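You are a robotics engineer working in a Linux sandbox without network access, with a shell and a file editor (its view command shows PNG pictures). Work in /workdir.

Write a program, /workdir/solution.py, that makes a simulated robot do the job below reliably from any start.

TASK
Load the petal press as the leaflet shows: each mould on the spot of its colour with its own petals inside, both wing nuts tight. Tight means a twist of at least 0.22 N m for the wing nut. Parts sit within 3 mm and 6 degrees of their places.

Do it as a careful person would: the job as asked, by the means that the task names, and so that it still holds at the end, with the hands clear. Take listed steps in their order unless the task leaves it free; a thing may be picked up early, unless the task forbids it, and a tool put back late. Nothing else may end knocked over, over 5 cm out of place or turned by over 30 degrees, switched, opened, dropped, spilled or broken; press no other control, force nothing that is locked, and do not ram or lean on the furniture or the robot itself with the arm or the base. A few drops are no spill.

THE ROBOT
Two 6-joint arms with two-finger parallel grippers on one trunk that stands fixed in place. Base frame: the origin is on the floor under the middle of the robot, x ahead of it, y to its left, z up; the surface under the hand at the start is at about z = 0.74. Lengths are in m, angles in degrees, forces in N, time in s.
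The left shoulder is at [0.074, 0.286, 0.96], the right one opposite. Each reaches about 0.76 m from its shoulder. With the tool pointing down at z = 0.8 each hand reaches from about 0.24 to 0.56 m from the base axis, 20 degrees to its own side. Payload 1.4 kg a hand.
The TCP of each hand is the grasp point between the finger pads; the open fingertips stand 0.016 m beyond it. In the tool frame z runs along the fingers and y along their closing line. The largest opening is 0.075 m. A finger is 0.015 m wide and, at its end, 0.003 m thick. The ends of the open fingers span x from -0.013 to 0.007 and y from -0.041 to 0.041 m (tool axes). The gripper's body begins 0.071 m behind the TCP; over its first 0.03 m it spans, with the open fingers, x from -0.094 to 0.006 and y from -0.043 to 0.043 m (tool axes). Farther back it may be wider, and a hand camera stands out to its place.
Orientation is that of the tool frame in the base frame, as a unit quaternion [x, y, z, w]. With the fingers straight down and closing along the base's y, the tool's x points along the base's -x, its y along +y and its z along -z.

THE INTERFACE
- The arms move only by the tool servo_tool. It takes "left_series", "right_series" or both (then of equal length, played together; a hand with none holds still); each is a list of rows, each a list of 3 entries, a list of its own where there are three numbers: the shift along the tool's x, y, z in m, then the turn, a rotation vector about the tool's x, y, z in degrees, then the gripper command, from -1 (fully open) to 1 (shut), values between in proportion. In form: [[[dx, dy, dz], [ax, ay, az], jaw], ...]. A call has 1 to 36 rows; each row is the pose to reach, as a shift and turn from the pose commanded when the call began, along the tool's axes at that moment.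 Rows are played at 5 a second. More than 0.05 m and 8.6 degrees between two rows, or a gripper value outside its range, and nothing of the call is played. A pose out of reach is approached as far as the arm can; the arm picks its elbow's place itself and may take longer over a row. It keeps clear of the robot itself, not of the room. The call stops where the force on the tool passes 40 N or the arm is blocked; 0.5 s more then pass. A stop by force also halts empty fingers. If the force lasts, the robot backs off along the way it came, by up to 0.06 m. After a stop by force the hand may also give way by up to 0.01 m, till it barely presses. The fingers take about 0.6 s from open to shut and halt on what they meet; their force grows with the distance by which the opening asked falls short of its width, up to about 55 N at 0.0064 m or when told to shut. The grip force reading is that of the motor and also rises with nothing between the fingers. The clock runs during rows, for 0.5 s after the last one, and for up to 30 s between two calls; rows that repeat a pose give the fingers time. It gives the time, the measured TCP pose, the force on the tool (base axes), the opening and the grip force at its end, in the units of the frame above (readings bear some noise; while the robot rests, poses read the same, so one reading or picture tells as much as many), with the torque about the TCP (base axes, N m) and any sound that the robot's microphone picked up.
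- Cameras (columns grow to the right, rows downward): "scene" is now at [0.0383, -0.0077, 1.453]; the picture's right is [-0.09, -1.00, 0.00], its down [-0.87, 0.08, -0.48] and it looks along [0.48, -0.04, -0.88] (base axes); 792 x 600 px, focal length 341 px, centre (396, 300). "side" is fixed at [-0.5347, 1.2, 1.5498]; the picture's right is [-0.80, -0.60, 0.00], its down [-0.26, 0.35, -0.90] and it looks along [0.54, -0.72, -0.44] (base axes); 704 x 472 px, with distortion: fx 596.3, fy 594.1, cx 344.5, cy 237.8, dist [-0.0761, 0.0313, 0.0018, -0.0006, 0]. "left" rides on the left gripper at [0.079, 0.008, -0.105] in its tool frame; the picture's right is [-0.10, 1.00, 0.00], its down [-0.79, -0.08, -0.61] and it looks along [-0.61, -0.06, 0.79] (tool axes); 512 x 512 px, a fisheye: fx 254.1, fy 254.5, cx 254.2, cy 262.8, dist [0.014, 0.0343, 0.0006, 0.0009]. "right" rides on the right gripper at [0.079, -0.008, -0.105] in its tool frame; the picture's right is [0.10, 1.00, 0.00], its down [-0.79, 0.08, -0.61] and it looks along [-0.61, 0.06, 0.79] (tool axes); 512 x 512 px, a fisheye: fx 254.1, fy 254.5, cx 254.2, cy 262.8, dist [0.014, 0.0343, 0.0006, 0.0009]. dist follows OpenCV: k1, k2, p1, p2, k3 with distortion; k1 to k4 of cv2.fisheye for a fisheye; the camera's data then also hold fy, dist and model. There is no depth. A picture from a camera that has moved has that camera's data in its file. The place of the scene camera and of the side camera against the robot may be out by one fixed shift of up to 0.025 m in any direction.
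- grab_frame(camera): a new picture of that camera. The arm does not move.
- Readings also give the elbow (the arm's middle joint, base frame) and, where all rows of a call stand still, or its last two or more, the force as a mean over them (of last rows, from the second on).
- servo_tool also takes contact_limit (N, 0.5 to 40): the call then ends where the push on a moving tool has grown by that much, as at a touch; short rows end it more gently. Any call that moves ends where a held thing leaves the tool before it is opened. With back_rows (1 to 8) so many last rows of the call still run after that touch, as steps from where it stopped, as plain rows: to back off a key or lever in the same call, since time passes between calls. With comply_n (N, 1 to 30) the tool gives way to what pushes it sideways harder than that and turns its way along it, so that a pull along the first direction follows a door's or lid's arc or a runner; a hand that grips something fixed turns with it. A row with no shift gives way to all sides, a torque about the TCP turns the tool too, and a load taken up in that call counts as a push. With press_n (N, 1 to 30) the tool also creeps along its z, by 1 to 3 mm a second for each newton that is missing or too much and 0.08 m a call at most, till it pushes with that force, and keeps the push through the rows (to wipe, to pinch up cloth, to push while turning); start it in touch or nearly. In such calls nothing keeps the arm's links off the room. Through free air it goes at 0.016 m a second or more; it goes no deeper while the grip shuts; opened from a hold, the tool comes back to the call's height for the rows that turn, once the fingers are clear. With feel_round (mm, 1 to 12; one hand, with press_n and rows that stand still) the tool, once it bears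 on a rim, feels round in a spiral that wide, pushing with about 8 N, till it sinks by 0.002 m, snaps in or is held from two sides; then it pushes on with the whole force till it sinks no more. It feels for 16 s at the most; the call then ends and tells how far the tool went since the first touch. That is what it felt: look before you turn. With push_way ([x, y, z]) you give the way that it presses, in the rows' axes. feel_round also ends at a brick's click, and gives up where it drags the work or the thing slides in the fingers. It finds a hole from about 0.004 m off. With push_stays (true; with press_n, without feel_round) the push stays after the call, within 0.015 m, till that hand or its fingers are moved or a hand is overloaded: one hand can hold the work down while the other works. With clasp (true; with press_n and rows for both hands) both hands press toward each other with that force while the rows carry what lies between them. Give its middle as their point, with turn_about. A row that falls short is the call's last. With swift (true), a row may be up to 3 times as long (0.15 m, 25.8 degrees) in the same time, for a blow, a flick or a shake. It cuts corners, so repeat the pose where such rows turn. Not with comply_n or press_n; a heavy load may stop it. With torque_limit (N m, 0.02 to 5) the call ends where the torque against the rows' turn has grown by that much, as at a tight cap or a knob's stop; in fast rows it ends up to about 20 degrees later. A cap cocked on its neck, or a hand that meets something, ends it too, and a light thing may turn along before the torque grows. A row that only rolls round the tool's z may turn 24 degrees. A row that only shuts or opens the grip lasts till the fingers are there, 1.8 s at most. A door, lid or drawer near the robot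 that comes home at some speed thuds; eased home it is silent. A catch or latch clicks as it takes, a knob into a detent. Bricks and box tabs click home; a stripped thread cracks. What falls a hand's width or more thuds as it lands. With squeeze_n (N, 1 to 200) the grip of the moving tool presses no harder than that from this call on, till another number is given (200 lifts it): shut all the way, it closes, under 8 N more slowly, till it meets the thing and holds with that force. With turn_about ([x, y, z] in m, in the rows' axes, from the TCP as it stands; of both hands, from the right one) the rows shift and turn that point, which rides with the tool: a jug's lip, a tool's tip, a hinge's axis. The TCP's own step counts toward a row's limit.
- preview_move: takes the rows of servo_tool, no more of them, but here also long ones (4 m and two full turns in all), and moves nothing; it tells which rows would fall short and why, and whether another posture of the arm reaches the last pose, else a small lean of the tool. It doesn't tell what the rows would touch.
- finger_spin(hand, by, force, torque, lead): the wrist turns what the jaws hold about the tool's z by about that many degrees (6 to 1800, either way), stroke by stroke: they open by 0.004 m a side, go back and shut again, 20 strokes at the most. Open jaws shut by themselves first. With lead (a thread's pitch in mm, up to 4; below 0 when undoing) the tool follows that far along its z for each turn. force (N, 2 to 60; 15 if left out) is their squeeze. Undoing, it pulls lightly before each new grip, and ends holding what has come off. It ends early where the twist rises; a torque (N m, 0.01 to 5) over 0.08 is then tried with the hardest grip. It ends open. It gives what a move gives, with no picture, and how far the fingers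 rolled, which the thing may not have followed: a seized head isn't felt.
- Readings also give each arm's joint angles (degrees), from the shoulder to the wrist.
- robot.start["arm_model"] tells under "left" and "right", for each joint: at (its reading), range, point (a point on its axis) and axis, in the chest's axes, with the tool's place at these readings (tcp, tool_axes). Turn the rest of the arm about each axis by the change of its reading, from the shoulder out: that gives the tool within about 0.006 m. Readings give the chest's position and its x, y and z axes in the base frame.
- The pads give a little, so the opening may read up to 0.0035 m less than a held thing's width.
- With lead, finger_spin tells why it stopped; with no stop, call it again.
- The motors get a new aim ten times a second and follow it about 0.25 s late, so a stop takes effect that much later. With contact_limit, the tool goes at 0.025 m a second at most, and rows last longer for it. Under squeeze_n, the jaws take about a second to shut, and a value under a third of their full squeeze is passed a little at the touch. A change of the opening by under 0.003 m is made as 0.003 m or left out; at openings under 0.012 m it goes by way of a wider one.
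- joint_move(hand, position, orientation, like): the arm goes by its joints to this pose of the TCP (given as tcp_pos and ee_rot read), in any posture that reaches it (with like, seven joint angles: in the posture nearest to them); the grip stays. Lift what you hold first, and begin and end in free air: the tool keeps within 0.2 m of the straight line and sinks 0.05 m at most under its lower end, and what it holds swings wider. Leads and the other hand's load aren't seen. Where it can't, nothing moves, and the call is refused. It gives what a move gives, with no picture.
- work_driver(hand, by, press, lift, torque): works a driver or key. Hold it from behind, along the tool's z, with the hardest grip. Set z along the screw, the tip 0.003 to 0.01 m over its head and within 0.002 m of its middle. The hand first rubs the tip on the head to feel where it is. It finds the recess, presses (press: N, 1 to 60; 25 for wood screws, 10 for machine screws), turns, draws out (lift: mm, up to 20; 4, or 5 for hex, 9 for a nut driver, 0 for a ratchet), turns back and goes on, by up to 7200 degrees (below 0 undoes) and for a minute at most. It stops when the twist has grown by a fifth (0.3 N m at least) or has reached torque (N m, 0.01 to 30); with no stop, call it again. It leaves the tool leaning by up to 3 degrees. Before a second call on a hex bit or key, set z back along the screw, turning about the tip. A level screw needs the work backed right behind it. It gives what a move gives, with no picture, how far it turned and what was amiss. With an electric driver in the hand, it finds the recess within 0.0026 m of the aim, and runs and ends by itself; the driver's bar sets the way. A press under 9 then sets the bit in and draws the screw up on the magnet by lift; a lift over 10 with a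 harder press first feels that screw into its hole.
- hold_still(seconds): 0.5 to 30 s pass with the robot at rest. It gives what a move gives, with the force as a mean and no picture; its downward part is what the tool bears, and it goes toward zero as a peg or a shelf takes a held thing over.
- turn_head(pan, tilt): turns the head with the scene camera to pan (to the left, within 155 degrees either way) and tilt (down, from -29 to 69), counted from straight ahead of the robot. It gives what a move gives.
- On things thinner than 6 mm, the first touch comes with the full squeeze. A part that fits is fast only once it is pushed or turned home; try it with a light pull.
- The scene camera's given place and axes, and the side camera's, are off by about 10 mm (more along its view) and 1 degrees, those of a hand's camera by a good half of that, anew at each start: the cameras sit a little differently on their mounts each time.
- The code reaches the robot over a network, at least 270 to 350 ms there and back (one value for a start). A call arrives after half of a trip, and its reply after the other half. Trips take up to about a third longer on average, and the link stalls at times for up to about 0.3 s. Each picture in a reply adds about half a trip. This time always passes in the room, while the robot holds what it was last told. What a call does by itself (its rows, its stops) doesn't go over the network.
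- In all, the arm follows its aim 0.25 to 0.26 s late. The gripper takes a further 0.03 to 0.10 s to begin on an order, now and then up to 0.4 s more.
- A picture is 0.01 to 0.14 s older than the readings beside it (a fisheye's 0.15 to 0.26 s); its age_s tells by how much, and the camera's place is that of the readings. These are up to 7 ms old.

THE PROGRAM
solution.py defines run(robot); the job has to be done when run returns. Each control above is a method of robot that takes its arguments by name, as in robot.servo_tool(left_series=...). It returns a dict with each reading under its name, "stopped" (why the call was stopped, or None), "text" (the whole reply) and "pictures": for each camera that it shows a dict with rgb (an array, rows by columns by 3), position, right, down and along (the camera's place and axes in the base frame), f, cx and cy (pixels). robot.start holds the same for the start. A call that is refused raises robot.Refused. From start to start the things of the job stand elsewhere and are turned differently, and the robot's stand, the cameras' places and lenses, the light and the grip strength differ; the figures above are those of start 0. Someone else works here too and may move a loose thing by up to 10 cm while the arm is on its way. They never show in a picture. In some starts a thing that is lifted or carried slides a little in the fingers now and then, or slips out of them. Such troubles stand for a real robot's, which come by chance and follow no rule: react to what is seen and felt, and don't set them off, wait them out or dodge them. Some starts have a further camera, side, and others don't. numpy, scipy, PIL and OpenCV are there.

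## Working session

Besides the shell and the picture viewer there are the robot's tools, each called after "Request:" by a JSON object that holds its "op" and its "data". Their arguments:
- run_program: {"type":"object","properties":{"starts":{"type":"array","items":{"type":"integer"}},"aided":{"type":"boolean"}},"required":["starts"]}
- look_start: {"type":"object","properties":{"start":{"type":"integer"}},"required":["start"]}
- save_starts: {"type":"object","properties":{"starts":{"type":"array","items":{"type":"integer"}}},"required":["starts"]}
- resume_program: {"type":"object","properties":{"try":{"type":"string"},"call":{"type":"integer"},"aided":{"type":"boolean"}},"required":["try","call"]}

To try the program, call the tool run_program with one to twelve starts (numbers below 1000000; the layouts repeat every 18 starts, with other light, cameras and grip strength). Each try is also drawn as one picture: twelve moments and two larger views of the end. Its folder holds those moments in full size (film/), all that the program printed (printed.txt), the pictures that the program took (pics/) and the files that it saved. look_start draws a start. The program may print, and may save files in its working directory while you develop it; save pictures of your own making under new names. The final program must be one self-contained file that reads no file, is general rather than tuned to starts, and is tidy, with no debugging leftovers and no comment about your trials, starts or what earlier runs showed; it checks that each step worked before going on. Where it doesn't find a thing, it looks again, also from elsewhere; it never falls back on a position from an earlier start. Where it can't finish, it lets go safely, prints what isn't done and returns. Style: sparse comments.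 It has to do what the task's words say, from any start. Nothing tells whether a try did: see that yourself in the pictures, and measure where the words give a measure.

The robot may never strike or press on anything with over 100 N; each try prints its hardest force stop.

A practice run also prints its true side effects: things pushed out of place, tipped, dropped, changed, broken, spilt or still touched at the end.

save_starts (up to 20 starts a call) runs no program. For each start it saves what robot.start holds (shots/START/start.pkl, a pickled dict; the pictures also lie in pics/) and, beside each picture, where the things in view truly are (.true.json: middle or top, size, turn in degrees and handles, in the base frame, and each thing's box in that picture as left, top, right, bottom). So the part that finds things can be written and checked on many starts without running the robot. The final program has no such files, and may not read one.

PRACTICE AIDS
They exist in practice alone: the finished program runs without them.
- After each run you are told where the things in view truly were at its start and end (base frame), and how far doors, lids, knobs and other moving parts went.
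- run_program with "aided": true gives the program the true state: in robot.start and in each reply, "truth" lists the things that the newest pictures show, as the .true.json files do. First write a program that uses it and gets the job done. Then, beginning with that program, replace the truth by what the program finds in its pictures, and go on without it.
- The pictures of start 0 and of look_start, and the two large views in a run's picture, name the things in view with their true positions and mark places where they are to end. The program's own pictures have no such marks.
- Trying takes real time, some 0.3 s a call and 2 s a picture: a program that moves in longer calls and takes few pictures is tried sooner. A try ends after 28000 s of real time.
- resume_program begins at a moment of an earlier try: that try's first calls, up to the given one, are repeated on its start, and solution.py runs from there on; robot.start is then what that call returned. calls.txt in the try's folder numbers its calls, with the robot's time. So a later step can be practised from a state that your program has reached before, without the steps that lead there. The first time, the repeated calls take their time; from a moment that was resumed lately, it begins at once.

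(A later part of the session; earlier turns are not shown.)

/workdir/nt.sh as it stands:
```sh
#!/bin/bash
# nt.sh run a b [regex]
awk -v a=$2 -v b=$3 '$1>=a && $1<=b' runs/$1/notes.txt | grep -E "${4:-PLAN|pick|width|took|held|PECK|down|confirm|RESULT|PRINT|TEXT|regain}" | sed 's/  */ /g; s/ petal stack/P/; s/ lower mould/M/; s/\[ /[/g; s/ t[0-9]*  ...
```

```bash
cd /workdir && cat src/arm.py src/bench.py
```

```text
# ---------------------------------------------------------------- the arms

class Trouble(Exception):
    """A step did not work out; the caller looks again and tries anew."""


class Arm:
    """Works in true poses: the differences from the motors' readings are learnt from the hand's pictures."""
    FRICTION = np.radians([0.22, 0.7, -0.55, 0.65, 0.55, 0.42])
    STIFFNESS = np.array([80, 80, 80, 10, 10, 10.0])
    SHAKE = [a * (-1) ** i for i, a in enumerate(np.linspace(3, 1, 10))] + [0]
    OFFSET, PLAY, TOOL, ROOT, SAG = slice(0, 6), slice(6, 12), slice(12, 18), slice(18, 21), slice(21, 25)
    FINGERS = [(side, finger_shape(side), finger_shape(side, 1.0)) for side in (1, -1)]
    SKIN = np.array([2.1, 0.2, -4]) * MM
    PALM = palm_shape()
    WIDE = 0.075

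    def __init__(self, world, robot, name):
        self.world, self.robot, self.name = world, robot, name
        self.chain = Chain(1 if name == "left" else -1)
        self.ready, self.rest = (np.radians([swing * self.chain.side, -5, 110, 75, 0, 0]) for swing in (0, 75))
        self.at = world.claim(self, 25)
        self.theta = np.zeros(25)
        world.reset(self.at, np.r_[np.radians([0.7, 0.9, 1.2, 2.4, 1.8, 1.6] + [0.13] * 6), sigmas(0.7, 1.2, 0.4, 0.4),
                                   0.012, 0.005, 0.005, np.radians([0.6, 0.8, 1, 0.4])])
        self.bias = np.zeros(6)
        self.opening, self.holding, self.parked, self.other = self.WIDE, None, False, None
        self.camera = Body(world, name + " camera")
        self.fingers = [Body(world, "finger", "finger", shape) for _, shape, _ in self.FINGERS]
        self.screens = [(f[2], finger) for f, finger in zip(self.FINGERS, self.fingers)] + [(self.PALM, self)]
        self.q = self.goal = self.chain.joints(robot.start[name + "_joint angles"])
        self.read(robot.start)
        mount = inv(self.chain.fk(self.q)) @ camera_pose(robot.start["pictures"][name])
        self.camera.put(self.pose() @ mount, sigmas(4.5, 4.5, 0.4, 0.4), self)

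    def errors(self, q, theta):
        fore = q[..., 1] + q[..., 2]
        load = np.stack([np.sin(q[..., 1]) + 0.75 * np.sin(fore) - 1.1, np.sin(fore) - 0.8,
                         np.sin(fore + q[..., 3]), np.sin(q[..., 4])], -1)
        error = np.zeros_like(q) + theta[self.OFFSET] + theta[self.PLAY]
        error[..., 1:5] += load * theta[self.SAG]
        return error

    def pose(self, x=None, q=None):
        theta = self.theta if x is None else self.theta + x[self.at]
        q = self.q if q is None else q
        return shifted(self.chain.fk(q + self.errors(q, theta)) @ twist(theta[self.TOOL]), theta[self.ROOT])

    def link(self):
        J, R = self.chain.jacobian(self.q + self.errors(self.q, self.theta)), self.pose()[:3, :3]
        own = J @ np.array([self.errors(self.q, e) for e in np.eye(25)]).T
        own[:, self.TOOL] = np.kron(np.eye(2), R)
        own[:3, self.ROOT] = np.eye(3)
        L = np.zeros((6, len(self.world.P)))
        L[:, self.at] = own
        return L

    def absorb(self, x):
        self.theta += x[self.at]

    def solve(self, T):
        """The readings at which the tool truly has these poses, and their margin to the joints' limits."""
        q = self.chain.ik(shifted(T, -self.theta[self.ROOT]) @ inv(twist(self.theta[self.TOOL])))[0]
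        q = q - self.errors(q - self.errors(q, self.theta), self.theta)
        return q, self.chain.margin(q)

    def near(self, T, margin=2 * DEG):
        """Joint angles for a pose, leant and drawn in as little as the arm's reach asks."""
        out = unit((T[:3, 3] - self.chain.root) * (1, 1, 0))
        steps = grid(np.radians(np.arange(-30, 42, 1.5)), np.arange(0, 0.2, 0.01))
        steps = steps[np.argsort(abs(steps[:, 0]) + 12 * steps[:, 1], kind="stable")]
        leans = Rotation.from_rotvec(steps[:, :1] * np.cross(out, UP)).as_matrix()
        q, room = self.solve(pose(leans @ T[:3, :3], T[:3, 3] - steps[:, 1:] * out))
        q[:, 5] = np.clip(q[:, 5], self.chain.LOW[5] + 1.01 * margin, self.chain.HIGH[5] - 1.01 * margin)
        fits = np.nonzero(self.chain.margin(q) >= margin)[0]
        if not len(fits):
            raise Trouble("out of reach")
        return q[fits[0]]

    def read(self, reply):
        """Fuses the rounded readings of joints, tool and elbow into finer joint angles."""
        self.reply, name = reply, self.name
        q = self.chain.joints(reply[name + "_joint angles"])
        T, points, axes = self.chain.frames(q)
        J, elbow = self.chain.jacobian(q), np.zeros((3, 6))
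        elbow[:, :2] = np.cross(axes[:2], points[2] - points[:2]).T
        turn = rotvec(Rotation.from_quat(reply[name + "_ee_rot"]).as_matrix() @ T[:3, :3].T)
        A = np.r_[np.eye(6) / 5, J[:3], J[3:] / 8, elbow / 2]
        b = np.r_[np.zeros(6), reply[name + "_tcp_pos"] - T[:3, 3], turn / 8, (reply[name + "_elbow"] - points[2]) / 2]
        q = q + np.linalg.lstsq(A, b, rcond=None)[0]
        travel, self.q = norm(q - self.q), q
        self.world.fade(self.at[self.PLAY], 0.7 * math.exp(-travel / 0.3), 0.13 * DEG)
        self.world.loosen(self.at[self.ROOT], 0.3 * MM * math.sqrt(travel))
        self.width = reply[name + "_width"]
        for (side, _, _), finger in zip(self.FINGERS, self.fingers):
            finger.put(self.pose() @ pose(p=self.SKIN + (0, side * self.width / 2, 0)), 1e-5 + np.eye(6)[1] * 1e-4, self)

    def anchor(self, q):
        """A move by the joints, after which the commanded pose is known exactly."""
        T = self.chain.fk(q)
        try:
            reply = self.robot.joint_move(hand=self.name, position=T[:3, 3].tolist(),
                                          orientation=Rotation.from_matrix(T[:3, :3]).as_quat().tolist(),
                                          like=self.chain.reading(q))
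        except self.robot.Refused:
            return False
        self.arrive(reply, q)
        return True

    def arrive(self, reply, goal):
        """After a stop, both arms are commanded to where they stand."""
        self.read(reply)
        self.goal = goal
        if reply["stopped"]:
            self.other.read(reply)
            self.goal, self.other.goal = self.q, self.other.q
            raise Trouble("the %s arm %s" % (self.name, reply["stopped"]))

    def play(self, path, pace=0.04, **options):
        """Runs through joint poses; an entry may be a (pose, opening) pair."""
        steps, last = [], self.goal
        for entry in path:
            q, self.opening = entry if isinstance(entry, tuple) else (entry, self.opening)
            for n in range(1, 500):
                qs = np.linspace(last, q, n + 1)
                Ts = np.array([self.chain.fk(v) for v in qs])
                D = inv(Ts[:-1]) @ Ts[1:]
                if norm(D[:, :3, 3]).max() < pace and norm(rotvec(D[:, :3, :3])).max() < 8.3 * DEG:
                    break
            steps += [(v, T, self.opening) for v, T in zip(qs[1:], Ts[1:])]
            last = q
        self.parked = False
        for k in range(0, len(steps), 36):
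            start, rows = inv(self.chain.fk(self.goal)), []
            for _, T, opening in steps[k:k + 36]:
                x = untwist(start @ T)
                rows.append([x[:3].tolist(), np.degrees(x[3:]).tolist(), float(np.clip(1 - 2 * opening / self.WIDE, -1, 1))])
            reply = self.robot.servo_tool(**{self.name + "_series": rows}, **options)
            self.arrive(reply, steps[k + len(rows) - 1][0])
            if "out of reach" in reply["text"]:
                self.anchor(self.q)

    def settle(self, path):
        """Ends a move by rocking the joints out of their friction, so that they come to rest where they should."""
        self.play([q - self.bias for q in path + [path[-1] + a * self.FRICTION for a in self.SHAKE]])
        note("rest", np.degrees(self.q - path[-1]), (self.pose() - self.pose(q=path[-1]))[:3, 3] / MM)
        self.bias += 0.35 * np.clip(self.q - path[-1], -0.5 * DEG, 0.5 * DEG)

    def line(self, T, back, step):
        return [self.near(shifted(T, s * back), 0.0) for s in np.linspace(1, 0, int(norm(back) / step) + 3)[1:]]

    def glide(self, T, step=6 * MM, press=0.0, start=None):
        """Straight down to a pose, or from a start; trembling keeps the joints from sticking. May end in a push."""
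        path = self.line(T, (self.pose() - T)[2, 3] * UP if start is None else (start - T)[:3, 3], step)
        trembles = [2] * len(path) + [2, 1.75, 1.5, 1.25, 1, 0]
        path += [path[-1] + self.strain(path[-1], T[:3, 3], press * s) for s in (0.3, 0.6, 1, 1, 1, 1)]
        self.play([q - self.bias + a * (-1) ** i * self.FRICTION for i, (q, a) in enumerate(zip(path, trembles))])

    def rise(self, height):
        path = self.led(self.line(raised(self.pose(), height), -height * UP, 6 * MM))
        self.play(path + path[-1:])

    def jaws(self, opening, **options):
        """Opens or shuts the fingers with the arm slack where it stands."""
        self.play([self.q - self.bias] * 2 + [(self.q - self.bias, opening)] * 3, **options)

    def rates(self, q, point):
        """The twist of a point that rides on the tool, per unit of each joint."""
        return lever(self.chain.jacobian(q + self.errors(q, self.theta)), self.pose(q=q)[:3, 3], point)

    def strain(self, q, point, force, torque=0.0):
        """How far the soft joints have to be aimed beyond q to press down and to twist about the vertical."""
        return self.rates(q, point).T @ (0, 0, -force, 0, 0, torque) / self.STIFFNESS

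    def led(self, path):
        """Aims each joint ahead by its friction, so that a steady move follows the path."""
        speed = np.gradient(np.array([self.q, *path]), axis=0)[1:]
        return list(path + abs(self.FRICTION) * np.clip(speed / (0.08 * DEG), -1, 1) - self.bias)


# ---------------------------------------------------------------- looking

class Bench:
    def __init__(self, robot):
        self.robot, self.world = robot, World()
        self.arms = [Arm(self.world, robot, name) for name in ("left", "right")]
        self.arms[1].other, self.arms[0].other = self.arms
        self.head = Body(self.world, "head camera")
        self.parts = []
        self.base = self.add("base", "base", base_shape(), "slate")
        self.lids = [self.add(c + " lid", "lid", lid_shape(c), c) for c in PAIRS]
        self.lowers = [self.add(c + " lower mould", "lower", lower_shape(c), c) for c in PAIRS]
        self.bar = self.add("clamp bar", "bar", bar_shape(), "beech")
        self.petals = [self.add(c + " petal stack", "petal", petal_shape(c), c) for c in PAIRS.values()]
        self.sleeves, self.washers, self.nuts = (
            [self.add("%s %d" % (kind, i), kind, shape, paint) for i in (1, 2)] for kind, shape, paint in (
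                ("sleeve", ring_shape(8.85, HEIGHT["sleeve"], "black", 4.55).done(), "black"),
                ("washer", ring_shape(11.6, HEIGHT["washer"], "steel").done(), "steel"),
                ("nut", nut_shape(), "brass")))
        self.board = Body(self.world, "petal board", "board", board_shape())
        self.table = self.whole_table = self.from_edge = self.from_tall = self.wall = self.mapped = None
        self.changed = False

    def add(self, name, kind, shape, paint):
        self.parts.append(Body(self.world, name, kind, shape, paint))
        return self.parts[-1]

    def picture(self, camera):
        return View(self.robot.grab_frame(camera=camera)["pictures"][camera])

    # ------------------------------------------------------------ the table

    def map_table(self, top):
        _, label, stats, _ = cv2.connectedComponentsWithStats(opened(top.like("wood") > 0.6, 4 * MM).astype(np.uint8))
        wood = label == 1 + stats[1:, cv2.CC_STAT_AREA].argmax()
        table = distance_from(distance_from(wood | top.covered(solids([self.base]))) > 0.065) > 0.063
        across = top.points[0, :, 1] - self.base.pose()[1, 3]
        self.table = table & (abs(across) < 0.59)
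        ends = np.where(wood, top.points[..., 0], 0).max(0)
        back, slope = min((np.percentile((ends - s * across)[abs(across) < 0.6], 85), s) for s in span(0.2, 0.005))
        self.wall = np.array([-1, slope, 0, back - slope * self.base.pose()[1, 3]])

    def map_clutter(self, top):
        """Finds what is not bare table, and the feet of the leaflets that stand on it."""
        clutter = (top.like("wood") < 0.5) & (distance_from(top.covered(solids([*self.parts, self.board]))) > 6 * MM)
        self.from_edge = distance_from(opened(clutter, 4 * MM))
        pale = (top.hue[2] > math.log(110)) & (top.hue[0] < 0.2) & (top.hue[1] < 0.3)
        ahead = top.points[..., 0] > self.base.pose()[0, 3] - 0.1
        foot = (~np.maximum.accumulate(opened(clutter & pale, 8 * MM) & ahead)).sum(0)
        foot = maximum_filter1d(minimum_filter1d(foot, 25), 25)
        flank = minimum_filter1d(maximum_filter1d(abs(np.roll(foot, 3) - np.roll(foot, -3)), 21), 23) > 5
        tall = (np.arange(CELLS[0])[:, None] >= foot) & ~flank
        self.from_tall = distance_from(tall) - np.cumsum(tall, 0) * CELL
        self.whole_table = np.maximum.accumulate(self.table) & ~tall & (top.points @ self.wall[:3] + self.wall[3] > 0)

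    def on_map(self, P):
        """Where these points would be if the head camera had truly been where its first picture said."""
        P = apply(self.mapped @ inv(self.head.pose()), P * (1, 1, 0) + TABLE * UP) - self.mapped[:3, 3]
        return self.mapped[:3, 3] + P * (TABLE - self.mapped[2, 3]) / P[..., 2:]

    def place_board(self):
        stacks = [(b.pose(), x) for b, x in zip(self.petals, (-26, 78, -78, 26)) if b.known]
        if len(stacks) > 1:
            way, centre = np.polyfit([x * MM for _, x in stacks], [T[:2, 3] for T, _ in stacks], 1)
            self.board.put(flat(*centre, TABLE, math.atan2(way[1], way[0])), sigmas(1.5, 0.05, 0.05, 1))

    def doubt_head(self):
        """All that the head has found shares the error of the head camera's place."""
        eye, own = self.head.pose()[:3, 3], self.head.link()[:, self.head.at]
        F = np.zeros((len(self.world.P), 6))
        F[self.head.at] = np.eye(6)
        for b in (*self.parts, self.board):
            if b.known:
                T = b.pose()
                shift, sight = lever(own, eye, T[:3, 3])[:3], T[:3, 3] - eye
                F[b.at[:3]] = T[:3, :3].T @ (shift - np.outer(sight / sight[2], shift[2]))
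                F[b.at[5]] = own[5]
        self.world.P += F * sigmas(14, 18, 0.9, 0.9) ** 2 @ F.T
        self.mapped = self.head.pose()

    # ------------------------------------------------------------ finding parts

    def seek(self, top, body, least, screens=()):
        """Searches the free table, and also on top of other things near where the part was last seen."""
        others = [b for b in self.parts if b is not body and b.parent is not body]
        things = solids(others) + [(shape, node.pose()) for shape, node in screens]
        near = norm(top.points - top.moved(body.pose()[:3, 3], top.level)) < (0.06 if body.seat is None else 0)
        area = (near | ~top.covered(things)) & ~top.covered(solids(b for b in others if b.shape is body.shape))
        floors = [TABLE + PEDESTAL * MM] * (body.kind == "petal")
        floors += [TABLE] * (self.mapped is not None or not floors)
        if body is not self.base:
            area &= self.whole_table if screens else self.table
        score, T = top.find(body, area, things, floors)
        note("seek", body.name, round(score, 2), None if T is None else show(T))
        if score < least:
            return False
        loose = 0.05 if T[2, 3] in floors else 3
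        body.put(T, sigmas(2.5, loose, loose, body.yaw_doubt(3.5)))
        body.sure, body.seen = False, 0
        return True

    def explore(self):
        """Maps the table and the kit from the head's first picture."""
        view = self.picture("scene")
        top, ground = Top(view), Top(view, TABLE)
        if not self.seek(top, self.base, 0.55):
            return False
        self.head.put(view.pose, sigmas(0.01, 0.01, 0.001, 0.001))
        self.map_table(ground)
        for b in self.parts[1:]:
            self.seek(top, b, LEAST.get(b.kind, 0.55))
        self.track(view, self.head)
        self.place_board()
        self.map_clutter(ground)
        self.doubt_head()
        return True

    def survey(self):
        """Looks with the head for all that is lost or has moved; the arms have to be out of the way."""
        view = self.picture("scene")
        self.track(view, self.head)
        top, self.changed = Top(view), False
        for b in self.parts[1:]:
            if b.missed() and b.parent is None:
                b.forget()
        if self.base.support < 0.6 and self.seek(top, self.base, 0.45):
            self.track(view, self.head)
        for b in sorted(self.parts[1:], key=lambda b: b.known):
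            if not b.known or b.missed():
                self.seek(top, b, 0.72 if b.known else LEAST.get(b.kind, 0.55))

    # ------------------------------------------------------------ following parts

    def track(self, view, camera, fingers=(), screens=(), held=None):
        """Updates the world from one picture and tells whether the picture agreed with it."""
        eye = camera.pose()[:3, 3]
        for b in self.parts:
            b.seen = 0
        scale = {b: view.lens.f[0] / norm(b.pose()[:3, 3] - eye) for b in self.parts if b.known}
        bodies = [b for b in scale if camera is self.head or scale[b] > 550]
        fixed = [b for b in bodies if b is not held]
        match = Match(self.world, view, camera, bodies, screens)
        if fingers:
            match.search(fingers, 3)
        if fixed:
            match.search(fixed, 8)
            match.fit([*fixed, *fingers], 7, (4, 3, 2.5, 2, 1.6, 1.3))
        for b in bodies:
            doubt = np.sqrt(self.world.P[b.at, b.at]) * np.repeat((1, b.shape.radius), 3)
            view.pose, hand = camera.pose(match.x), [(shape, node.pose(match.x)) for shape, node in screens]
            if not b.sure and scale[b] > 900 and in_view(view, b.shape, b.pose(match.x), hand) > 0.9:
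                others = [(o.shape, o.pose(match.x)) for o in bodies if o is not b]
                fit, T = best_turn(view, b, b.pose(match.x), others + hand)
                if fit > 0.55:
                    b.local = b.local @ twist(match.x[b.at]) @ inv(b.pose(match.x)) @ T @ inv(twist(match.x[b.at]))
                    b.sure = scale[b] > 1300
            elif doubt.max() * scale[b] > 1:
                match.search([b], 3, rounds=3)
        agreed = match.fit([*bodies, *fingers], 2 if self.mapped is None else 4)
        if any(b.missed() for b in bodies):
            agreed = match.fit([b for b in (*bodies, *fingers) if not b.missed()])
        note("track", camera.name, round(agreed, 2), "missed:", [(b.name, int(b.seen), round(float(b.support), 2)) for b in bodies if b.missed()])
        self.world.absorb(match.x, match.P)
        view.pose = camera.pose()
        for b in fixed:
            if b.seat is None:
                self.world.loosen(b.at, sigmas(0.08, 0.005, 0.005, 0.003 / b.shape.radius))
        return agreed > 0.5

    def follow(self, view, arm):
        return self.track(view, arm.camera, [] if arm.holding else arm.fingers, arm.screens, arm.holding)

    def look(self, arm, wanted=None):
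        """Takes a picture with a hand, and notes what has been moved."""
        view = self.picture(arm.name)
        self.follow(view, arm)
        if self.base.seen > 150 and self.base.support < 0.5:
            self.world.loosen(self.base.at, sigmas(5, 0, 0, 3))
            self.follow(view, arm)
        gone = [b for b in self.parts if b is not arm.holding and (b.missed() if b is wanted else b.gone())]
        for b in gone:
            if b.seat is None and b is not self.base:
                b.forget()
        if not all(b.known for b in self.parts):
            top = Top(view)
            gone = set(gone) - {b for b in self.parts if not b.known and self.seek(top, b, 0.66, arm.screens)}
        self.changed |= bool(gone)
        return view

    def confirm(self, view, arm, body, T, sigma, least):
        """Takes a part as lying at T on the press if the picture supports that well enough."""
        before = body.local, body.parent, body.known, self.world.P.copy()
        body.put(T, sigma, self.base)
        match = Match(self.world, view, arm.camera, [b for b in self.parts if b.known], arm.screens)
        match.search([body], 3)
        match.fit([body], 3)
        note("confirm", body.name, body.support, least, match.x[body.at] / sigma)
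        if body.support > least and norm(match.x[body.at] / sigma) < 6:
            self.world.absorb(match.x, match.P)
            body.sure = True
            return True
        body.local, body.parent, body.known, self.world.P = before
        return False
```

```bash
cd /workdir && cat src/plan.py src/parts.py src/x2.py src/devtail.py src/snap.py
```

```text
# ---------------------------------------------------------------- choosing grips and ways

# In mm: the fingertips over a part's foot, its seat over the plate, and where it starts to engage over its seat.
TIP_HEIGHT = {"lower": 7.5, "petal": 0.8, "lid": 3.5, "sleeve": 20.0, "bar": 3.0, "washer": 0.8, "nut": 1.8}
SEAT = {"lower": 0.0, "petal": 12.0, "lid": 19.0, "sleeve": 0.0, "bar": 34.0, "washer": 48.0, "nut": 54.0}
ENTRY = {"lower": 5.0, "petal": 4.0, "lid": 7.8, "sleeve": 68.0, "bar": 34.0, "washer": 20.0, "nut": 14.0}
LEANS = np.radians([-42, -36, -28, -20, -10, 0, 8, 15, 22, 28, 34, 39, 44, 48])
HUB, WINGS = 16.0, 37.5


class Grip:
    """The tool's pose on a part: the fingers close level, and lean about their closing line.
    A rough grip, askew or banked, only serves to fetch a part from an awkward place."""

    def __init__(self, body, lean, turn, width, cost=0.0, centre=(0, 0), askew=0.0, bank=0.0):
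        half, tip = (FRONT - BACK) / 2, max(TIP_HEIGHT[body.kind], 0.5 + (width / 2 + 4) * math.sin(abs(bank)))
        overlap = HEIGHT[body.kind] - tip
        R = rot_axis(1, -lean) @ DOWN
        along = np.clip(2 * half * math.sin(lean) / overlap, -1, 1) * (half - 2.5) - 2.5 * (body.kind == "sleeve")
        G = pose(R, -R @ ((FRONT + BACK) / 2 + along, 0, TIP - overlap / 3) * MM)
        G[2, 3] -= apply(G, np.array([(FRONT, 0, TIP), (BACK, 0, TIP)]) * MM)[:, 2].min()
        place = flat(centre[0] * MM, centre[1] * MM, tip * MM, turn)
        self.pose = place @ pose(rot_axis(2, askew) @ rot_axis(0, bank)) @ G
        slant = askew * (body.kind != "nut")
        self.square = place @ pose(rot_axis(2, askew - slant)) @ G
        self.lean, self.cost, self.rough, self.narrowest = lean, cost, abs(askew) + 2 * abs(bank), width * MM
        self.width = (width / math.cos(slant) / math.cos(bank) + 19 * abs(slant) + overlap * abs(bank)) * MM


def holds_of(body):
    """Where the fingers may take a part: turn, width, cost and centre."""
    if body.kind in (*ROUND, "nut"):
        return [(0, {"sleeve": 17.5, "washer": 23.2, "nut": HUB}[body.kind], 0, (0, 0))]
    if body.kind == "bar":
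        return [(0, 32, abs(x + 15) / 40, (x, 0)) for x in (0, -20, -45)]
    outline = PETALS[body.paint] if body.kind == "petal" else MOULD
    width, length = np.ptp(outline, axis=0)
    waist = outline[outline[:, 0].argmax(), 1] if body.kind == "petal" else -2
    return [(k * math.pi / 2, *((width, 0.7, (0, waist)) if k % 2 else (length, 0, (0, 0)))) for k in range(4)]


def rough_holds_of(body):
    holds = holds_of(body) + [(math.pi / 2, WINGS, 0, (0, 0))] * (body.kind == "nut")
    skews = (-26, -17, -8, 1, 9, 17, 26) if body.kind in ("lower", "lid", "nut") else (0,)
    banks = {"sleeve": (-24, -12, 12, 24), "washer": (-7, 7), "petal": (), "bar": ()}.get(body.kind, (-9, 0, 9))
    return [(*hold, a * DEG, b * DEG) for hold in holds for a in skews for b in banks
            if abs(a) < 20 or hold[1] in (HUB, 44)]


def twins(body, T, seated=False):
    """The poses that look the same, or serve the same on the press."""
    count = 24 if body.kind in ROUND or (seated and body.kind == "nut") else 2 if body.kind in ("bar", "nut") else 1
    return T @ pose(rot_axis(2, np.arange(count) * 2 * math.pi / count))


def hand_balls():
    """Balls that cover the hand: centres, radii and the finger that each rides on."""
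    rows = [(*p, 0.05 * d, side) for side in (1, -1) for d in (0, 4, 9, 16, 27, 42, 60, 80)
            for p in finger_section(d, side, 0, 3 + d // 16)[0 if d in (0, 27) else 3 + d // 16:]]
    rows += [(*p, 11, 0) for p in grid(np.linspace(-86, 0, 6), np.linspace(-38, 38, 5), [-78])]
    rows += [(*p, 11, 0) for p in grid((-86, 0), (-45, 45), [-105])]
    rows += [(*p, 14, 0) for p in grid((70, 92), (-16, 0, 16), (-120, -100))]
    rows = np.array(rows, float)
    return rows[:, :3] * MM, rows[:, 3] * MM, rows[:, 4]


class Room:
    """Distances to everything but one part; the hand comes straight down, so only the gap sideways counts."""
    POINTS, RADII, SIDES = hand_balls()
    WRIST = np.array([(*p, 15) for p in grid((45, 92), (-19, 19), (-19, 32))] + [(0, 0, 0, 42), (0, 0, 74, 48)]) * MM
    FINGER = finger_shape(1)
    AMPLE = 15 * MM
    LEAFLET_SLOPE = 0.32
    ROBOT_FRONT = 0.168

    def __init__(self, bench, without=(), floor=TABLE):
        self.bench, self.floor, self.blocks, self.posts = bench, floor, [], np.zeros((0, 4))
        for shape, T in solids(b for b in (*bench.parts, bench.board) if b not in without):
            for _, corners, _ in shape.solids:
                P = apply(T, corners)
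                self.blocks.append((P[:, :2].min(0), P.max(0), ConvexHull(P[:, :2]).equations))
                radius = np.ptp(P[:, :2], axis=0).max() / 2
                if radius < 5 * MM:
                    heights = np.arange(P[:, 2].max(), P[:, 2].min(), -15 * MM)
                    self.posts = np.r_[self.posts, [(*P[:, :2].mean(0), z, radius) for z in heights]]

    def gaps(self, P, radii):
        bench, mapped = self.bench, self.bench.on_map(P)
        wall = mapped @ bench.wall[:3] + bench.wall[3] - 6 * MM
        mapped[..., 0] -= self.LEAFLET_SLOPE * (P[..., 2] - TABLE)
        gap = np.minimum.reduce([bench.from_tall[cell_of(mapped)] - 5 * MM, wall, P[..., 0] - self.ROBOT_FRONT])
        low = P[..., 2] - radii
        gap[low < self.floor] = -0.05
        least, most = P.reshape(-1, 3).min(0) - 0.03, P.reshape(-1, 3).max(0) + 0.03
        for lo, hi, sides in self.blocks:
            if (hi > least).all() and (lo < most[:2]).all():
                near = (low < hi[2]) & (abs(P[..., :2] - (lo + hi[:2]) / 2) < (hi[:2] - lo) / 2 + 0.03).all(-1)
                gap[near] = np.minimum(gap[near], (P[near][:, :2] @ sides[:, :2].T + sides[:, 2]).max(-1))
        return np.minimum((gap - radii).min(-1), self.AMPLE)

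    def hand(self, arm, T, opening):
        half = (np.zeros(len(T)) + opening)[:, None] / 2
        P = self.POINTS + (half * self.SIDES)[..., None] * (0, 1, 0)
        P = np.concatenate([apply_each(T, P), apply_each(arm.chain.wrist(T), self.WRIST[:, :3])], 1)
        posts = apply_each(inv(T), self.posts[:, :3])
        posts[..., 1] = abs(posts[..., 1]) - half
        return np.minimum(self.gaps(P, np.r_[self.RADII, self.WRIST[:, 3]]),
                          (self.FINGER.gap(posts) - self.posts[:, 3]).min(1, initial=self.AMPLE))

    def part(self, body, T):
        return self.gaps(apply_each(T, body.shape.rows[::4, :3]) + 0.2 * MM * UP, 0.0)

    def laden(self, arm, T):
        if arm.holding is None:
            return self.hand(arm, T, max(arm.width, arm.opening))
        return np.minimum(self.hand(arm, T, arm.width), self.part(arm.holding, T @ arm.holding.local))


def route(bench, arm, T):
    """Joint poses that lead to T as low and as straight as is safe."""
    q0, q1 = arm.ready if arm.parked else arm.q, arm.near(T)
    start = arm.pose(q=q0)
    n = int(max(norm((T - start)[:3, 3]) / 0.035, norm(untwist(inv(start) @ T)[3:]) / 0.13, abs(q1 - q0)[5] / 0.2))
    shares = np.linspace(0, 1, 2 * n + 3)
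    line = np.array([pose(arm.pose(q=q0 + s * (q1 - q0))[:3, :3], (start + s * (T - start))[:3, 3]) for s in shares])
    room, lifts, ways = Room(bench, [arm.holding], TABLE + 0.02 * (n > 1)), np.arange(0, 0.125, 0.008), []
    for bulge in (0, -0.03, 0.03, -0.06, 0.06, -0.1, -0.15):
        way = shifted(line, np.outer(np.minimum(1, 4 * np.minimum(shares, 1 - shares)), (bulge, 0, 0)))
        gap = room.laden(arm, np.concatenate([raised(way, h - 0.018) for h in lifts]))
        merit = np.minimum(gap, 0.012).reshape(len(lifts), -1) - 0.02 * lifts[:, None]
        z = maximum_filter1d(way[:, 2, 3] + lifts[merit.argmax(0)], 3)
        way[:, 2, 3] = np.minimum(np.maximum.accumulate(z), np.maximum.accumulate(z[::-1])[::-1])
        path = [arm.near(P) for P in way]
        lack = np.maximum(0.012 - room.laden(arm, np.array([raised(arm.pose(q=q), -6 * MM) for q in path])), 0)
        ways.append((norm(lack) + 0.02 * abs(bulge), path[::2]))
        if lack.max() < max(lack[0], lack[-1]) + 2 * MM:
            break
    return [arm.ready] * arm.parked + min(ways, key=lambda w: w[0])[1] + [q1]


def best_of(costs):
    return np.unravel_index(costs.argmin(), costs.shape)


Move = namedtuple("Move", "cost body arm grip start end final")


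class Planner:
    DETOUR = 3.0

    def __init__(self, bench, body, failures=(), holds=None):
        self.bench, self.body, self.room = bench, body, Room(bench, [body])
        self.failures = [move for move in failures if move.body is body]
        self.use([Grip(body, lean, *hold) for hold in holds or holds_of(body) for lean in LEANS])

    def use(self, grips):
        self.grips, self.G = grips, np.array([g.pose for g in grips])
        self.widths, self.leans, self.extra, self.rough = np.array([(g.width, g.lean, g.cost, g.rough) for g in grips]).T

    def costs(self, arm, poses, seating=False, check=True):
        """The cost of each grip (columns) on the part at each pose (rows)."""
        T = poses[:, None] @ self.G
        rise = (ENTRY[self.body.kind] * seating + 6) * MM
        margin = np.minimum(arm.solve(T)[1], arm.solve(shifted(T, rise * UP))[1])
        lean = np.where(self.leans > 0, self.leans, -0.8 * self.leans) / DEG
        cost = (lean / (20 if seating else 30)) ** 2 + (5 * DEG / np.maximum(margin, DEG)) ** 2
        cost += np.where(self.rough > 0, np.inf if seating else 2 + 6 * self.rough, seating * self.extra)
        for move in self.failures:
            cost += (move.arm is arm) * np.exp(-4 * np.square(self.G - move.grip.pose).sum((1, 2)))
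        cost[margin < 2 * DEG] = np.inf
        i, k = np.nonzero(cost < np.inf)
        if check and len(i):
            spares = [3] if seating else [9] if self.body.parent is None else [9, 0]
            T = raised(T[i, k], (6 if self.body.kind == "petal" else 2.5) * MM)
            gap = np.min([self.room.hand(arm, T, self.widths[k] + s * MM) for s in spares], 0)
            cost[i, k] += np.where(gap > 0.3 * MM, 8 * MM / (0.5 * MM + np.maximum(gap, 0)), np.inf)
        return cost

    def spots(self):
        """Free level places on the table, for a change of grip or of hand."""
        P = grid(np.arange(0.24, 0.58, 0.02), np.arange(-0.48, 0.45, 0.02), [TABLE + 0.5 * MM])
        reach = min(norm(self.body.shape.corners[:, :2]).max(), 0.035)
        free = self.bench.from_edge[cell_of(self.bench.on_map(P))] > reach + 8 * MM
        P = P[free & (self.room.gaps(P[:, None] + at(np.r_[circle(reach), circle(reach / 2)], 0), 0.0) > 4 * MM)]
        return pose(rot_axis(2, np.arange(12) * math.pi / 6), P[:, None] * (1, 1, 0) + TABLE * UP)

    def both(self, poses, **options):
        return np.array([self.costs(arm, poses, **options) for arm in self.bench.arms])

    def plan(self, seat):
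        """The best move to the seat, or else to a place from which the seat is easier to reach."""
        body, starts, ends = self.body, twins(self.body, self.body.pose()), twins(self.body, seat, True)
        picks = self.both(starts)
        if picks.min() > 5:
            self.use(self.grips + [Grip(body, lean, *hold) for hold in rough_holds_of(body) for lean in LEANS])
            picks = self.both(starts)
        places = self.both(ends, seating=True)
        if body.kind == "nut":
            places = np.max([np.roll(places, k, 1) for k in range(5)], 0)
        starts, picks = starts[picks.argmin(1)], picks.min(1)
        ends, places = ends[places.argmin(1)], places.min(1)
        a, k = best_of(picks + places)
        move = Move(picks[a, k] + places[a, k], body, self.bench.arms[a], self.grips[k], starts[a, k], ends[a, k], True)
        if move.cost > picks.min() + places.min() + self.DETOUR + 1:
            keep = np.union1d(np.argsort(picks.min(0))[:24], np.argsort(places.min(0))[:16])
            self.use([self.grips[k] for k in keep])
            move = self.detour(starts[:, keep], picks[:, keep], places[:, keep], move)
        return move

    def detour(self, starts, picks, places, best):
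        spots = self.spots().reshape(-1, 4, 4)
        if not len(spots):
            return best
        rough = self.both(spots, check=False)
        put, take = ((rough + c[:, None]).min((0, 2)) for c in (picks, places))
        alike, again = min(12, len(twins(self.body, spots[0]))), places.min() + 3 * self.DETOUR
        take = np.tile(take.reshape(len(spots) // 12, alike, -1).min(1), alike).ravel()
        hope = put + np.minimum(take, again) + self.DETOUR
        for n in np.argsort(hope)[[k * (k + 6) // 4 for k in range(40) if k * (k + 6) // 4 < len(hope)]]:
            if hope[n] + 1 >= best.cost:
                break
            if self.room.part(self.body, spots[n, None])[0] < 4 * MM:
                continue
            costs = self.both(twins(self.body, spots[n]))
            a, k = best_of(picks + costs[:, 0])
            cost = picks[a, k] + costs[a, 0, k] + min((places + costs.min(1)).min(), again) + self.DETOUR
            if cost < best.cost:
                best = Move(cost, self.body, self.bench.arms[a], self.grips[k], starts[a, k], spots[n], False)
        return best

    def sweep(self):
        """The arm, the lean and the span of headings in which a nut on its stud can best be turned."""
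        headings = np.radians(np.arange(-180, 181, 5))
        poses = pose(rot_axis(2, headings), self.body.pose()[:3, 3])
        runs = np.array([self.costs(arm, poses) < 6 for arm in self.bench.arms], int)
        for i in range(1, len(headings)):
            runs[:, i] *= runs[:, i - 1] + 1
        a, i, k = best_of(25 * abs(self.leans - 15 * DEG) - np.minimum(runs, 39) - 0.01 * runs)
        if runs[a, i, k] < 12:
            raise Trouble("found no way to turn " + self.body.name)
        spare = max(0, runs[a, i, k] - 39) * 2.5 * DEG
        return self.bench.arms[a], self.leans[k], headings[i - runs[a, i, k] + 1] + spare, headings[i] - spare


# ---------------------------------------------------------------- the kit

PAIRS = {"white": "pink", "blue": "red", "teal": "orange", "yellow": "purple"}
PETALS = {
    "pink": mirrored([(2.7, -21), (6.8, -9.5), (10.6, 3.6), (12, 13.6), (9.3, 19.6), (4.5, 21)]),
    "red": mirrored([(2.5, -17.5), (12, -6), (15.5, 4.5), (12.8, 12.5), (5, 17.5)]),
    "orange": mirrored([(2.2, -13.5), (11.5, -4), (17, 5.5), (14.8, 10.5), (6, 13.5)]),
    "purple": mirrored([(3, -21.5), (7, -13), (8.5, -3), (7.3, 6), (4.5, 14.5), (1, 21.5)]),
}
HOLLOW = {"pink": 0.0, "red": 1.5, "orange": 1.5, "purple": 0.5}
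MOULD = mirrored([(22, -27), (22, 18), (13, 27)])
PLATE, RIB, PITCH, STUD, STUD_TOP, LEAD, PEDESTAL = 16.0, 5.0, 49.6, 124.2, 84.0, 1.25, 16.0
ROUND = ("sleeve", "washer")
HEIGHT = {"base": PLATE, "lower": 16.0, "petal": 7.0, "lid": 14.0, "sleeve": 34.0, "bar": 14.0, "washer": 6.0,
          "nut": 11.0}


def base_shape():
    s = Shape().solid(prism(rectangle(-145, 145, -41.9, 41.9), 0, PLATE), "slate")
    for k, colour in enumerate(PAIRS):
        x = PITCH * (k - 1.5)
        s.mark(circle(10.9, x, 0, 32), PLATE, colour, "slate").mark(circle(4, x, -37), PLATE, colour, "slate")
        for g in (1, -1):
            s.solid(prism([(x + g * 22.8, 27.7), (x + g * 14.5, 27.7), (x + g * 22.8, 19.4)], PLATE, PLATE + RIB),
                    "slate")
    for x in PITCH * np.arange(-2, 3):
        s.solid(prism(rectangle(x - 2, x + 2, -27.7, 27.7), PLATE, PLATE + RIB), "slate")
    for g in (1, -1):
        s.solid(prism(rectangle(-101.2, 101.2, g * 27.7, g * 31.6), PLATE, PLATE + RIB), "slate")
        s.solid(prism(circle(3.55, g * STUD, 0, 16), PLATE, STUD_TOP), "steel")
    return s.done()


def lower_shape(colour):
    s = Shape().solid(prism(MOULD, 0, HEIGHT["lower"]), colour)
    for x in (15.5, -15.5):
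        s.solid(np.r_[prism(circle(1.6, x, -19.5, 10), HEIGHT["lower"], 24.7), at(circle(0.6, x, -19.5, 10), 26.9)],
                "steel")
    return s.done()


def lid_shape(colour):
    top, petal = HEIGHT["lid"], PAIRS[colour]
    s = Shape().solid(prism(MOULD, 0, top), colour)
    s.mark(0.6 * (PETALS[petal] + (0, HOLLOW[petal] + 5)), top, petal, colour)
    for x in (15.5, -15.5):
        s.mark(circle(2.4, x, -19.5, 12), top, "hole", colour)
    return s.done()


def petal_shape(colour):
    return Shape().solid(prism(PETALS[colour], 0, HEIGHT["petal"]), colour).done()


def ring_shape(radius, height, paint, bore=4.85):
    return Shape().solid(prism(circle(radius), 0, height), paint).mark(circle(bore), height, "hole", paint)


def bar_shape():
    s = Shape().solid(prism(rectangle(-142.2, 142.2, -16, 16), 0, HEIGHT["bar"]), "beech")
    for x in (STUD, -STUD):
        s.mark(circle(4.85, x), HEIGHT["bar"], "hole", "beech")
    return s.done()


def nut_shape():
    s = ring_shape(8, HEIGHT["nut"], "brass", 4.6)
    wing = [(7.5, 3), (15.5, 7), (18.8, 15), (18.3, 19.5), (15.5, 21.5), (12.5, 19.5), (7.5, 11)]
    for g in (1, -1):
        s.solid([(g * x, y, z) for x, z in wing for y in (-1.8, 1.8)], "brass")
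    return s.done()


def board_shape():
    s = Shape().solid(prism(rectangle(-104, 104, -27, 27), 0, 6), "beech")
    for x in (-78, -26, 26, 78):
        s.solid(prism(rectangle(x - 5, x + 5, -10, 10), 6, 16), "beech", False)
    return s.done()


TIP, FRONT, BACK = 16.0, 6.0, -7.9


def finger_section(depth, side, grow=0.0, count=2):
    inner = np.interp(depth, (0, 26.8, 60, 85), (-0.5, 0.65, 2.8, 2.8)) - grow
    outer = np.interp(depth, (0, 26.8, 60, 85), (1.56, 6.5, 20.4, 34)) + grow
    return [(x, side * y, TIP - depth + grow * (depth == 0)) for y in (inner, outer)
            for x in np.linspace(FRONT + grow, BACK - 0.9 * depth - grow, count)]


def finger_shape(side, grow=0.0):
    s = Shape()
    for a, b in ((0, 26.8), (26.8, 60), (60, 85)):
        s.solid(finger_section(a, side, grow) + finger_section(b, side, grow), "black", b < 85 and not grow)
    r = s.done().rows
    inner, front = (r[:, 7] * side < -0.9) | (r[:, 13] * side < -0.9), r[:, 0] > (FRONT - 0.1) * MM
    keep = (front & ~inner & (r[:, 2] > (TIP - 52) * MM)) | (~front & inner & (r[:, 2] > (TIP - 40) * MM))
    s.rows, s.rank = r[keep], s.rank[keep]
    return s


def palm_shape():
    s = Shape().solid(prism(rectangle(-94, 10, -55, 55), -110, -60), "black", False)
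    return s.solid(prism(circle(36, -44, 0, 12), -230, -100), "black", False).done()
def main(job):
    global CAP,SLOPPY
    s=int(os.getcwd().split('start')[-1]);CAP=3100;job.PATIENCE=6;SLOPPY=1.2
    job.work()
    builtins.print(job.undone()[:3],'t',round(LOG.t))
    if s%3==1 and job.tight:
        CAP+=200
        for Tightening.TIGHT in(.8,1.2):
            note('RAMP',Tightening.TIGHT);Tightening(job,job.bench.nuts[1]).work()

cv2.setNumThreads(0)
class Logged:
    def __init__(s,r): s.r=r;s.start=r.start;s.Refused=r.Refused;s.n=0;s.t=0;s.f=open('log.pkl','wb');s.txt=open('notes.txt','w');s.bench=None;s.maps=False;s.put(dict(call='start',reply=dict(r.start)))
    def put(s,e): pickle.dump(dict(e,n=s.n),s.f);s.f.flush()
    def __getattr__(s,name):
        def call(**k):
            if s.t>CAP: raise SystemError('time cap')
            B=s.bench;st=pickle.dumps(snapshot(B))
            if not s.maps and B.mapped is not None: s.maps=True;s.put(dict(call='maps',maps={a:getattr(B,a) for a in('table','whole_table','from_edge','from_tall','wall','mapped')}))
            try: r=getattr(s.r,name)(**k)
            except s.Refused as e: note('REFUSED',name,e);raise
            s.n+=1;s.t=r.get('t',s.t);e=dict(r)
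            e['pictures']={c:dict(p,rgb=cv2.imencode('.png',p['rgb'],[cv2.IMWRITE_PNG_COMPRESSION,1])[1]) for c,p in (r.get('pictures') or {}).items()}
            s.put(dict(call=name,args=k,reply=e,state=st))
            extra=[l for l in r['text'].split('\n') if not l.startswith(('t:','left_','right_','chest','head pan','left joints allow','right joints allow'))]
            if extra and name!='grab_frame': note('TEXT',name,extra)
            return r
        return call
LOG=None;CAP=2400
def note(*a): print('%d t%.0f'%(LOG.n,LOG.t),*[round(float(x),2) if isinstance(x,(float,np.floating)) else np.array(x) if isinstance(x,tuple) else x for x in a],file=LOG.txt,flush=True)
def record(*a): pass
import builtins
def print(*a,**k):
    if 'file' in k: builtins.print(*a,**k)
    else: note('PRINT',*a)
def run(robot):
    global LOG
    LOG=Logged(robot);t0=time.time();job=Job(LOG);LOG.bench=job.bench
    try: main(job)
    except Exception: note(traceback.format_exc());builtins.print(traceback.format_exc()[-600:])
    builtins.print('real',round(time.time()-t0),'cpu',round(time.process_time()),'calls',LOG.n)
def main(job): job.work()

import pickle, time, traceback
np.set_printoptions(precision=1,suppress=True,linewidth=200)
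def show(T): return '(%.1f %.1f %.1f y%.1f t%.1f)'%(T[0,3]/MM,T[1,3]/MM,(T[2,3]-TABLE*(T[2,3]>.5))/MM,yaw_of(T)/DEG,tilt_of(T)/DEG)
def snapshot(B):
    N=B.world.nodes
    def enc(v): return ('node',N.index(v)) if isinstance(v,(Body,Arm)) else v
    skip=('world','shape','robot','chain','fingers','screens','at')
    return dict(P=B.world.P,nodes=[{k:enc(v) for k,v in n.__dict__.items() if k not in skip and not(k=='reply' and v.get('pictures'))} for n in N])
def restore(B,S,maps):
    N=B.world.nodes;B.world.P=S['P'].copy();B.__dict__.update(maps)
    for n,d in zip(N,S['nodes']):
        for k,v in d.items(): setattr(n,k,N[v[1]] if isinstance(v,tuple) and v and isinstance(v[0],str) and v[0]=='node' else v.copy() if isinstance(v,np.ndarray) else v)
def readlog(f):
    L=[]
    with open(f,'rb') as h:
        while True:
            try: L.append(pickle.load(h))
            except Exception: return L
```

```bash
cd /workdir && ./nt.sh 015_start19 360 420 'PLAN|pick|PECK|RESULT|PRINT|seek|down|confirm|held|took|missed: \[\(' 190
```

```text
360 track left camera 0.68 missed: [('yellow lid', 44, 0.35), ('yellowM', 20, 0.0)]
360 pick sleeve 1 off [-0.7 -0.7 2.5] [0.2 -0. 0.1] support 0.7
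363 track left camera 0.65 missed: [('yellow lid', 36, 0.31), ('yellowM', 19, 0.05)]
363 pick sleeve 1 off [-0.9 1.3 -2.3] [-0.4 -0.1 0. ] support 0.7
366 track left camera 0.67 missed: [('yellow lid', 59, 0.16), ('yellowM', 21, 0.04)]
366 pick sleeve 1 off [0.3 -2.9 5.2] [0.5 0.1 -0.1] support 0.77
369 track left camera 0.65 missed: [('yellow lid', 44, 0.27), ('yellowM', 20, 0.04)]
369 pick sleeve 1 off [-0.1 0.4 1.5] [0. -0.1 0.1] support 0.75
371 track left camera 0.64 missed: [('yellow lid', 73, 0.16), ('yellowM', 23, 0.04)]
371 took sleeve 1 [-7.8 0.3 37.4] 0.84
374 track left camera 0.85 missed: [('yellow lid', 46, 0.0), ('yellowM', 13, 0.0)]
374 held sleeve 1 [-0.4 1.3 82.9] 0.87 [-8. 0.3 37.7]
376 track left camera 0.85 missed: [('yellow lid', 52, 0.01), ('yellowM', 13, 0.0)]
378 track left camera 0.82 missed: [('yellow lid', 49, 0.0), ('yellowM', 12, 0.0)]
378 PECK sleeve 1 0 -1.13 [-0.8 3.4 69.1] [0.7 0.4 -0.3] 0.85 [-8.1 0.3 38.1]
382 track left camera 0.83 missed: [('yellow lid', 52, 0.0), ('yellowM', 14, 0.0)]
382 PECK sleeve 1 1 10.61 [0.1 -0.6 57.4] [-0.3 -0.2 0. ] 0.82 [-8.2 0.3 38.1]
384 track left camera 0.81 missed: [('yellow lid', 51, 0.01), ('yellowM', 15, 0.0)]
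384 PECK sleeve 1 1 17.98 [-0.3 -0.2 50. ] [-0.2 -0.1 0.1] 0.76 [-8.4 0.3 38.2]
385 down [-4.5 0.3 48.2]
388 track left camera 0.83 missed: [('teal lid', 17, 0.33), ('yellow lid', 75, 0.0), ('yellowM', 19, 0.0)]
388 confirm sleeve 1 0.15 0.25 [-0.6 -0. -0.1 0. -0.2 0. ]
388 RESULT sleeve 1 True False [-4.1 -0. 48. ] [2.3 4. -0.5] support 0.78 0.15
388 PRINT sleeve 1 is not seated
390 track left camera 0.81 missed: [('yellow lid', 73, 0.04), ('yellowM', 17, 0.0)]
392 track head camera 0.81 missed: [('yellow lid', 36, 0.07)]
392 seek yellow lid 0.07 (460.5 88.1 0.0 y-163.5 t0.0)
392 PLAN sleeve 1 right 15 17.5 3.8 True (418.3 109.0 63.8 y69.0 t5.1) (392.1 -141.2 16.0 y-5.5 t0.1)
395 track right camera 0.83 missed: [('yellow lid', 111, 0.0), ('yellowM', 32, 0.0)]
398 track right camera 0.81 missed: [('yellow lid', 139, 0.01), ('yellowM', 28, 0.0)]
398 pick sleeve 1 off [-0.5 1.6 -0.1] [-0.5 0.7 -0.1] support 0.96
400 track right camera 0.75 missed: [('yellow lid', 139, 0.0), ('yellowM', 29, 0.0)]
400 took sleeve 1 [4.5 0.5 35.9] 0.95
403 track right camera 0.79 missed: [('yellow lid', 67, 0.0)]
403 held sleeve 1 [-0.7 1. 80.4] 0.78 [4.6 0.7 36.2]
405 track right camera 0.79 missed: [('yellow lid', 67, 0.0)]
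407 track right camera 0.78 missed: [('yellow lid', 67, 0.0), ('blueM', 16, 0.35)]
407 PECK sleeve 1 0 1.81 [4.4 1.6 66.2] [0.4 -0.8 -0. ] 0.79 [4.7 0.8 36.6]
411 track right camera 0.78 missed: [('yellow lid', 67, 0.0), ('whiteM', 31, 0.39), ('blue lower mould', 17, 0.33)]
411 PECK sleeve 1 1 9.96 [1.3 0.6 58. ] [-0. -0.2 0. ] 0.78 [4.5 0.8 36.8]
413 track right camera 0.79 missed: [('yellow lid', 67, 0.0), ('blueM', 16, 0.41)]
413 PECK sleeve 1 1 17.88 [1.5 0.4 50.1] [0.2 -0.1 -0.2] 0.82 [4.5 0.8 36.9]
414 down [1.4 0.6 0.3]
417 track right camera 0.79 missed: [('yellow lid', 59, 0.0), ('whiteM', 36, 0.37), ('blue lower mould', 18, 0.34)]
417 confirm sleeve 1 0.62 0.25 [-0.5 0.1 -0.5 -0.1 -0.2 0. ]
417 RESULT sleeve 1 True True [0.6 0.1 -1.1] [-0.1 -1.1 0.2] support 0.68 0.62
419 track head camera 0.82 missed: [('yellow lid', 36, 0.07)]
419 seek yellow lid 0.09 (460.5 92.1 0.0 y-174.2 t0.0)
419 PLAN sleeve 2 right -36 17.5 5.4 True (589.8 -384.2 -0.0 y-119.9 t0.0) (415.9 106.2 15.8 y159.5 t0.1)
```

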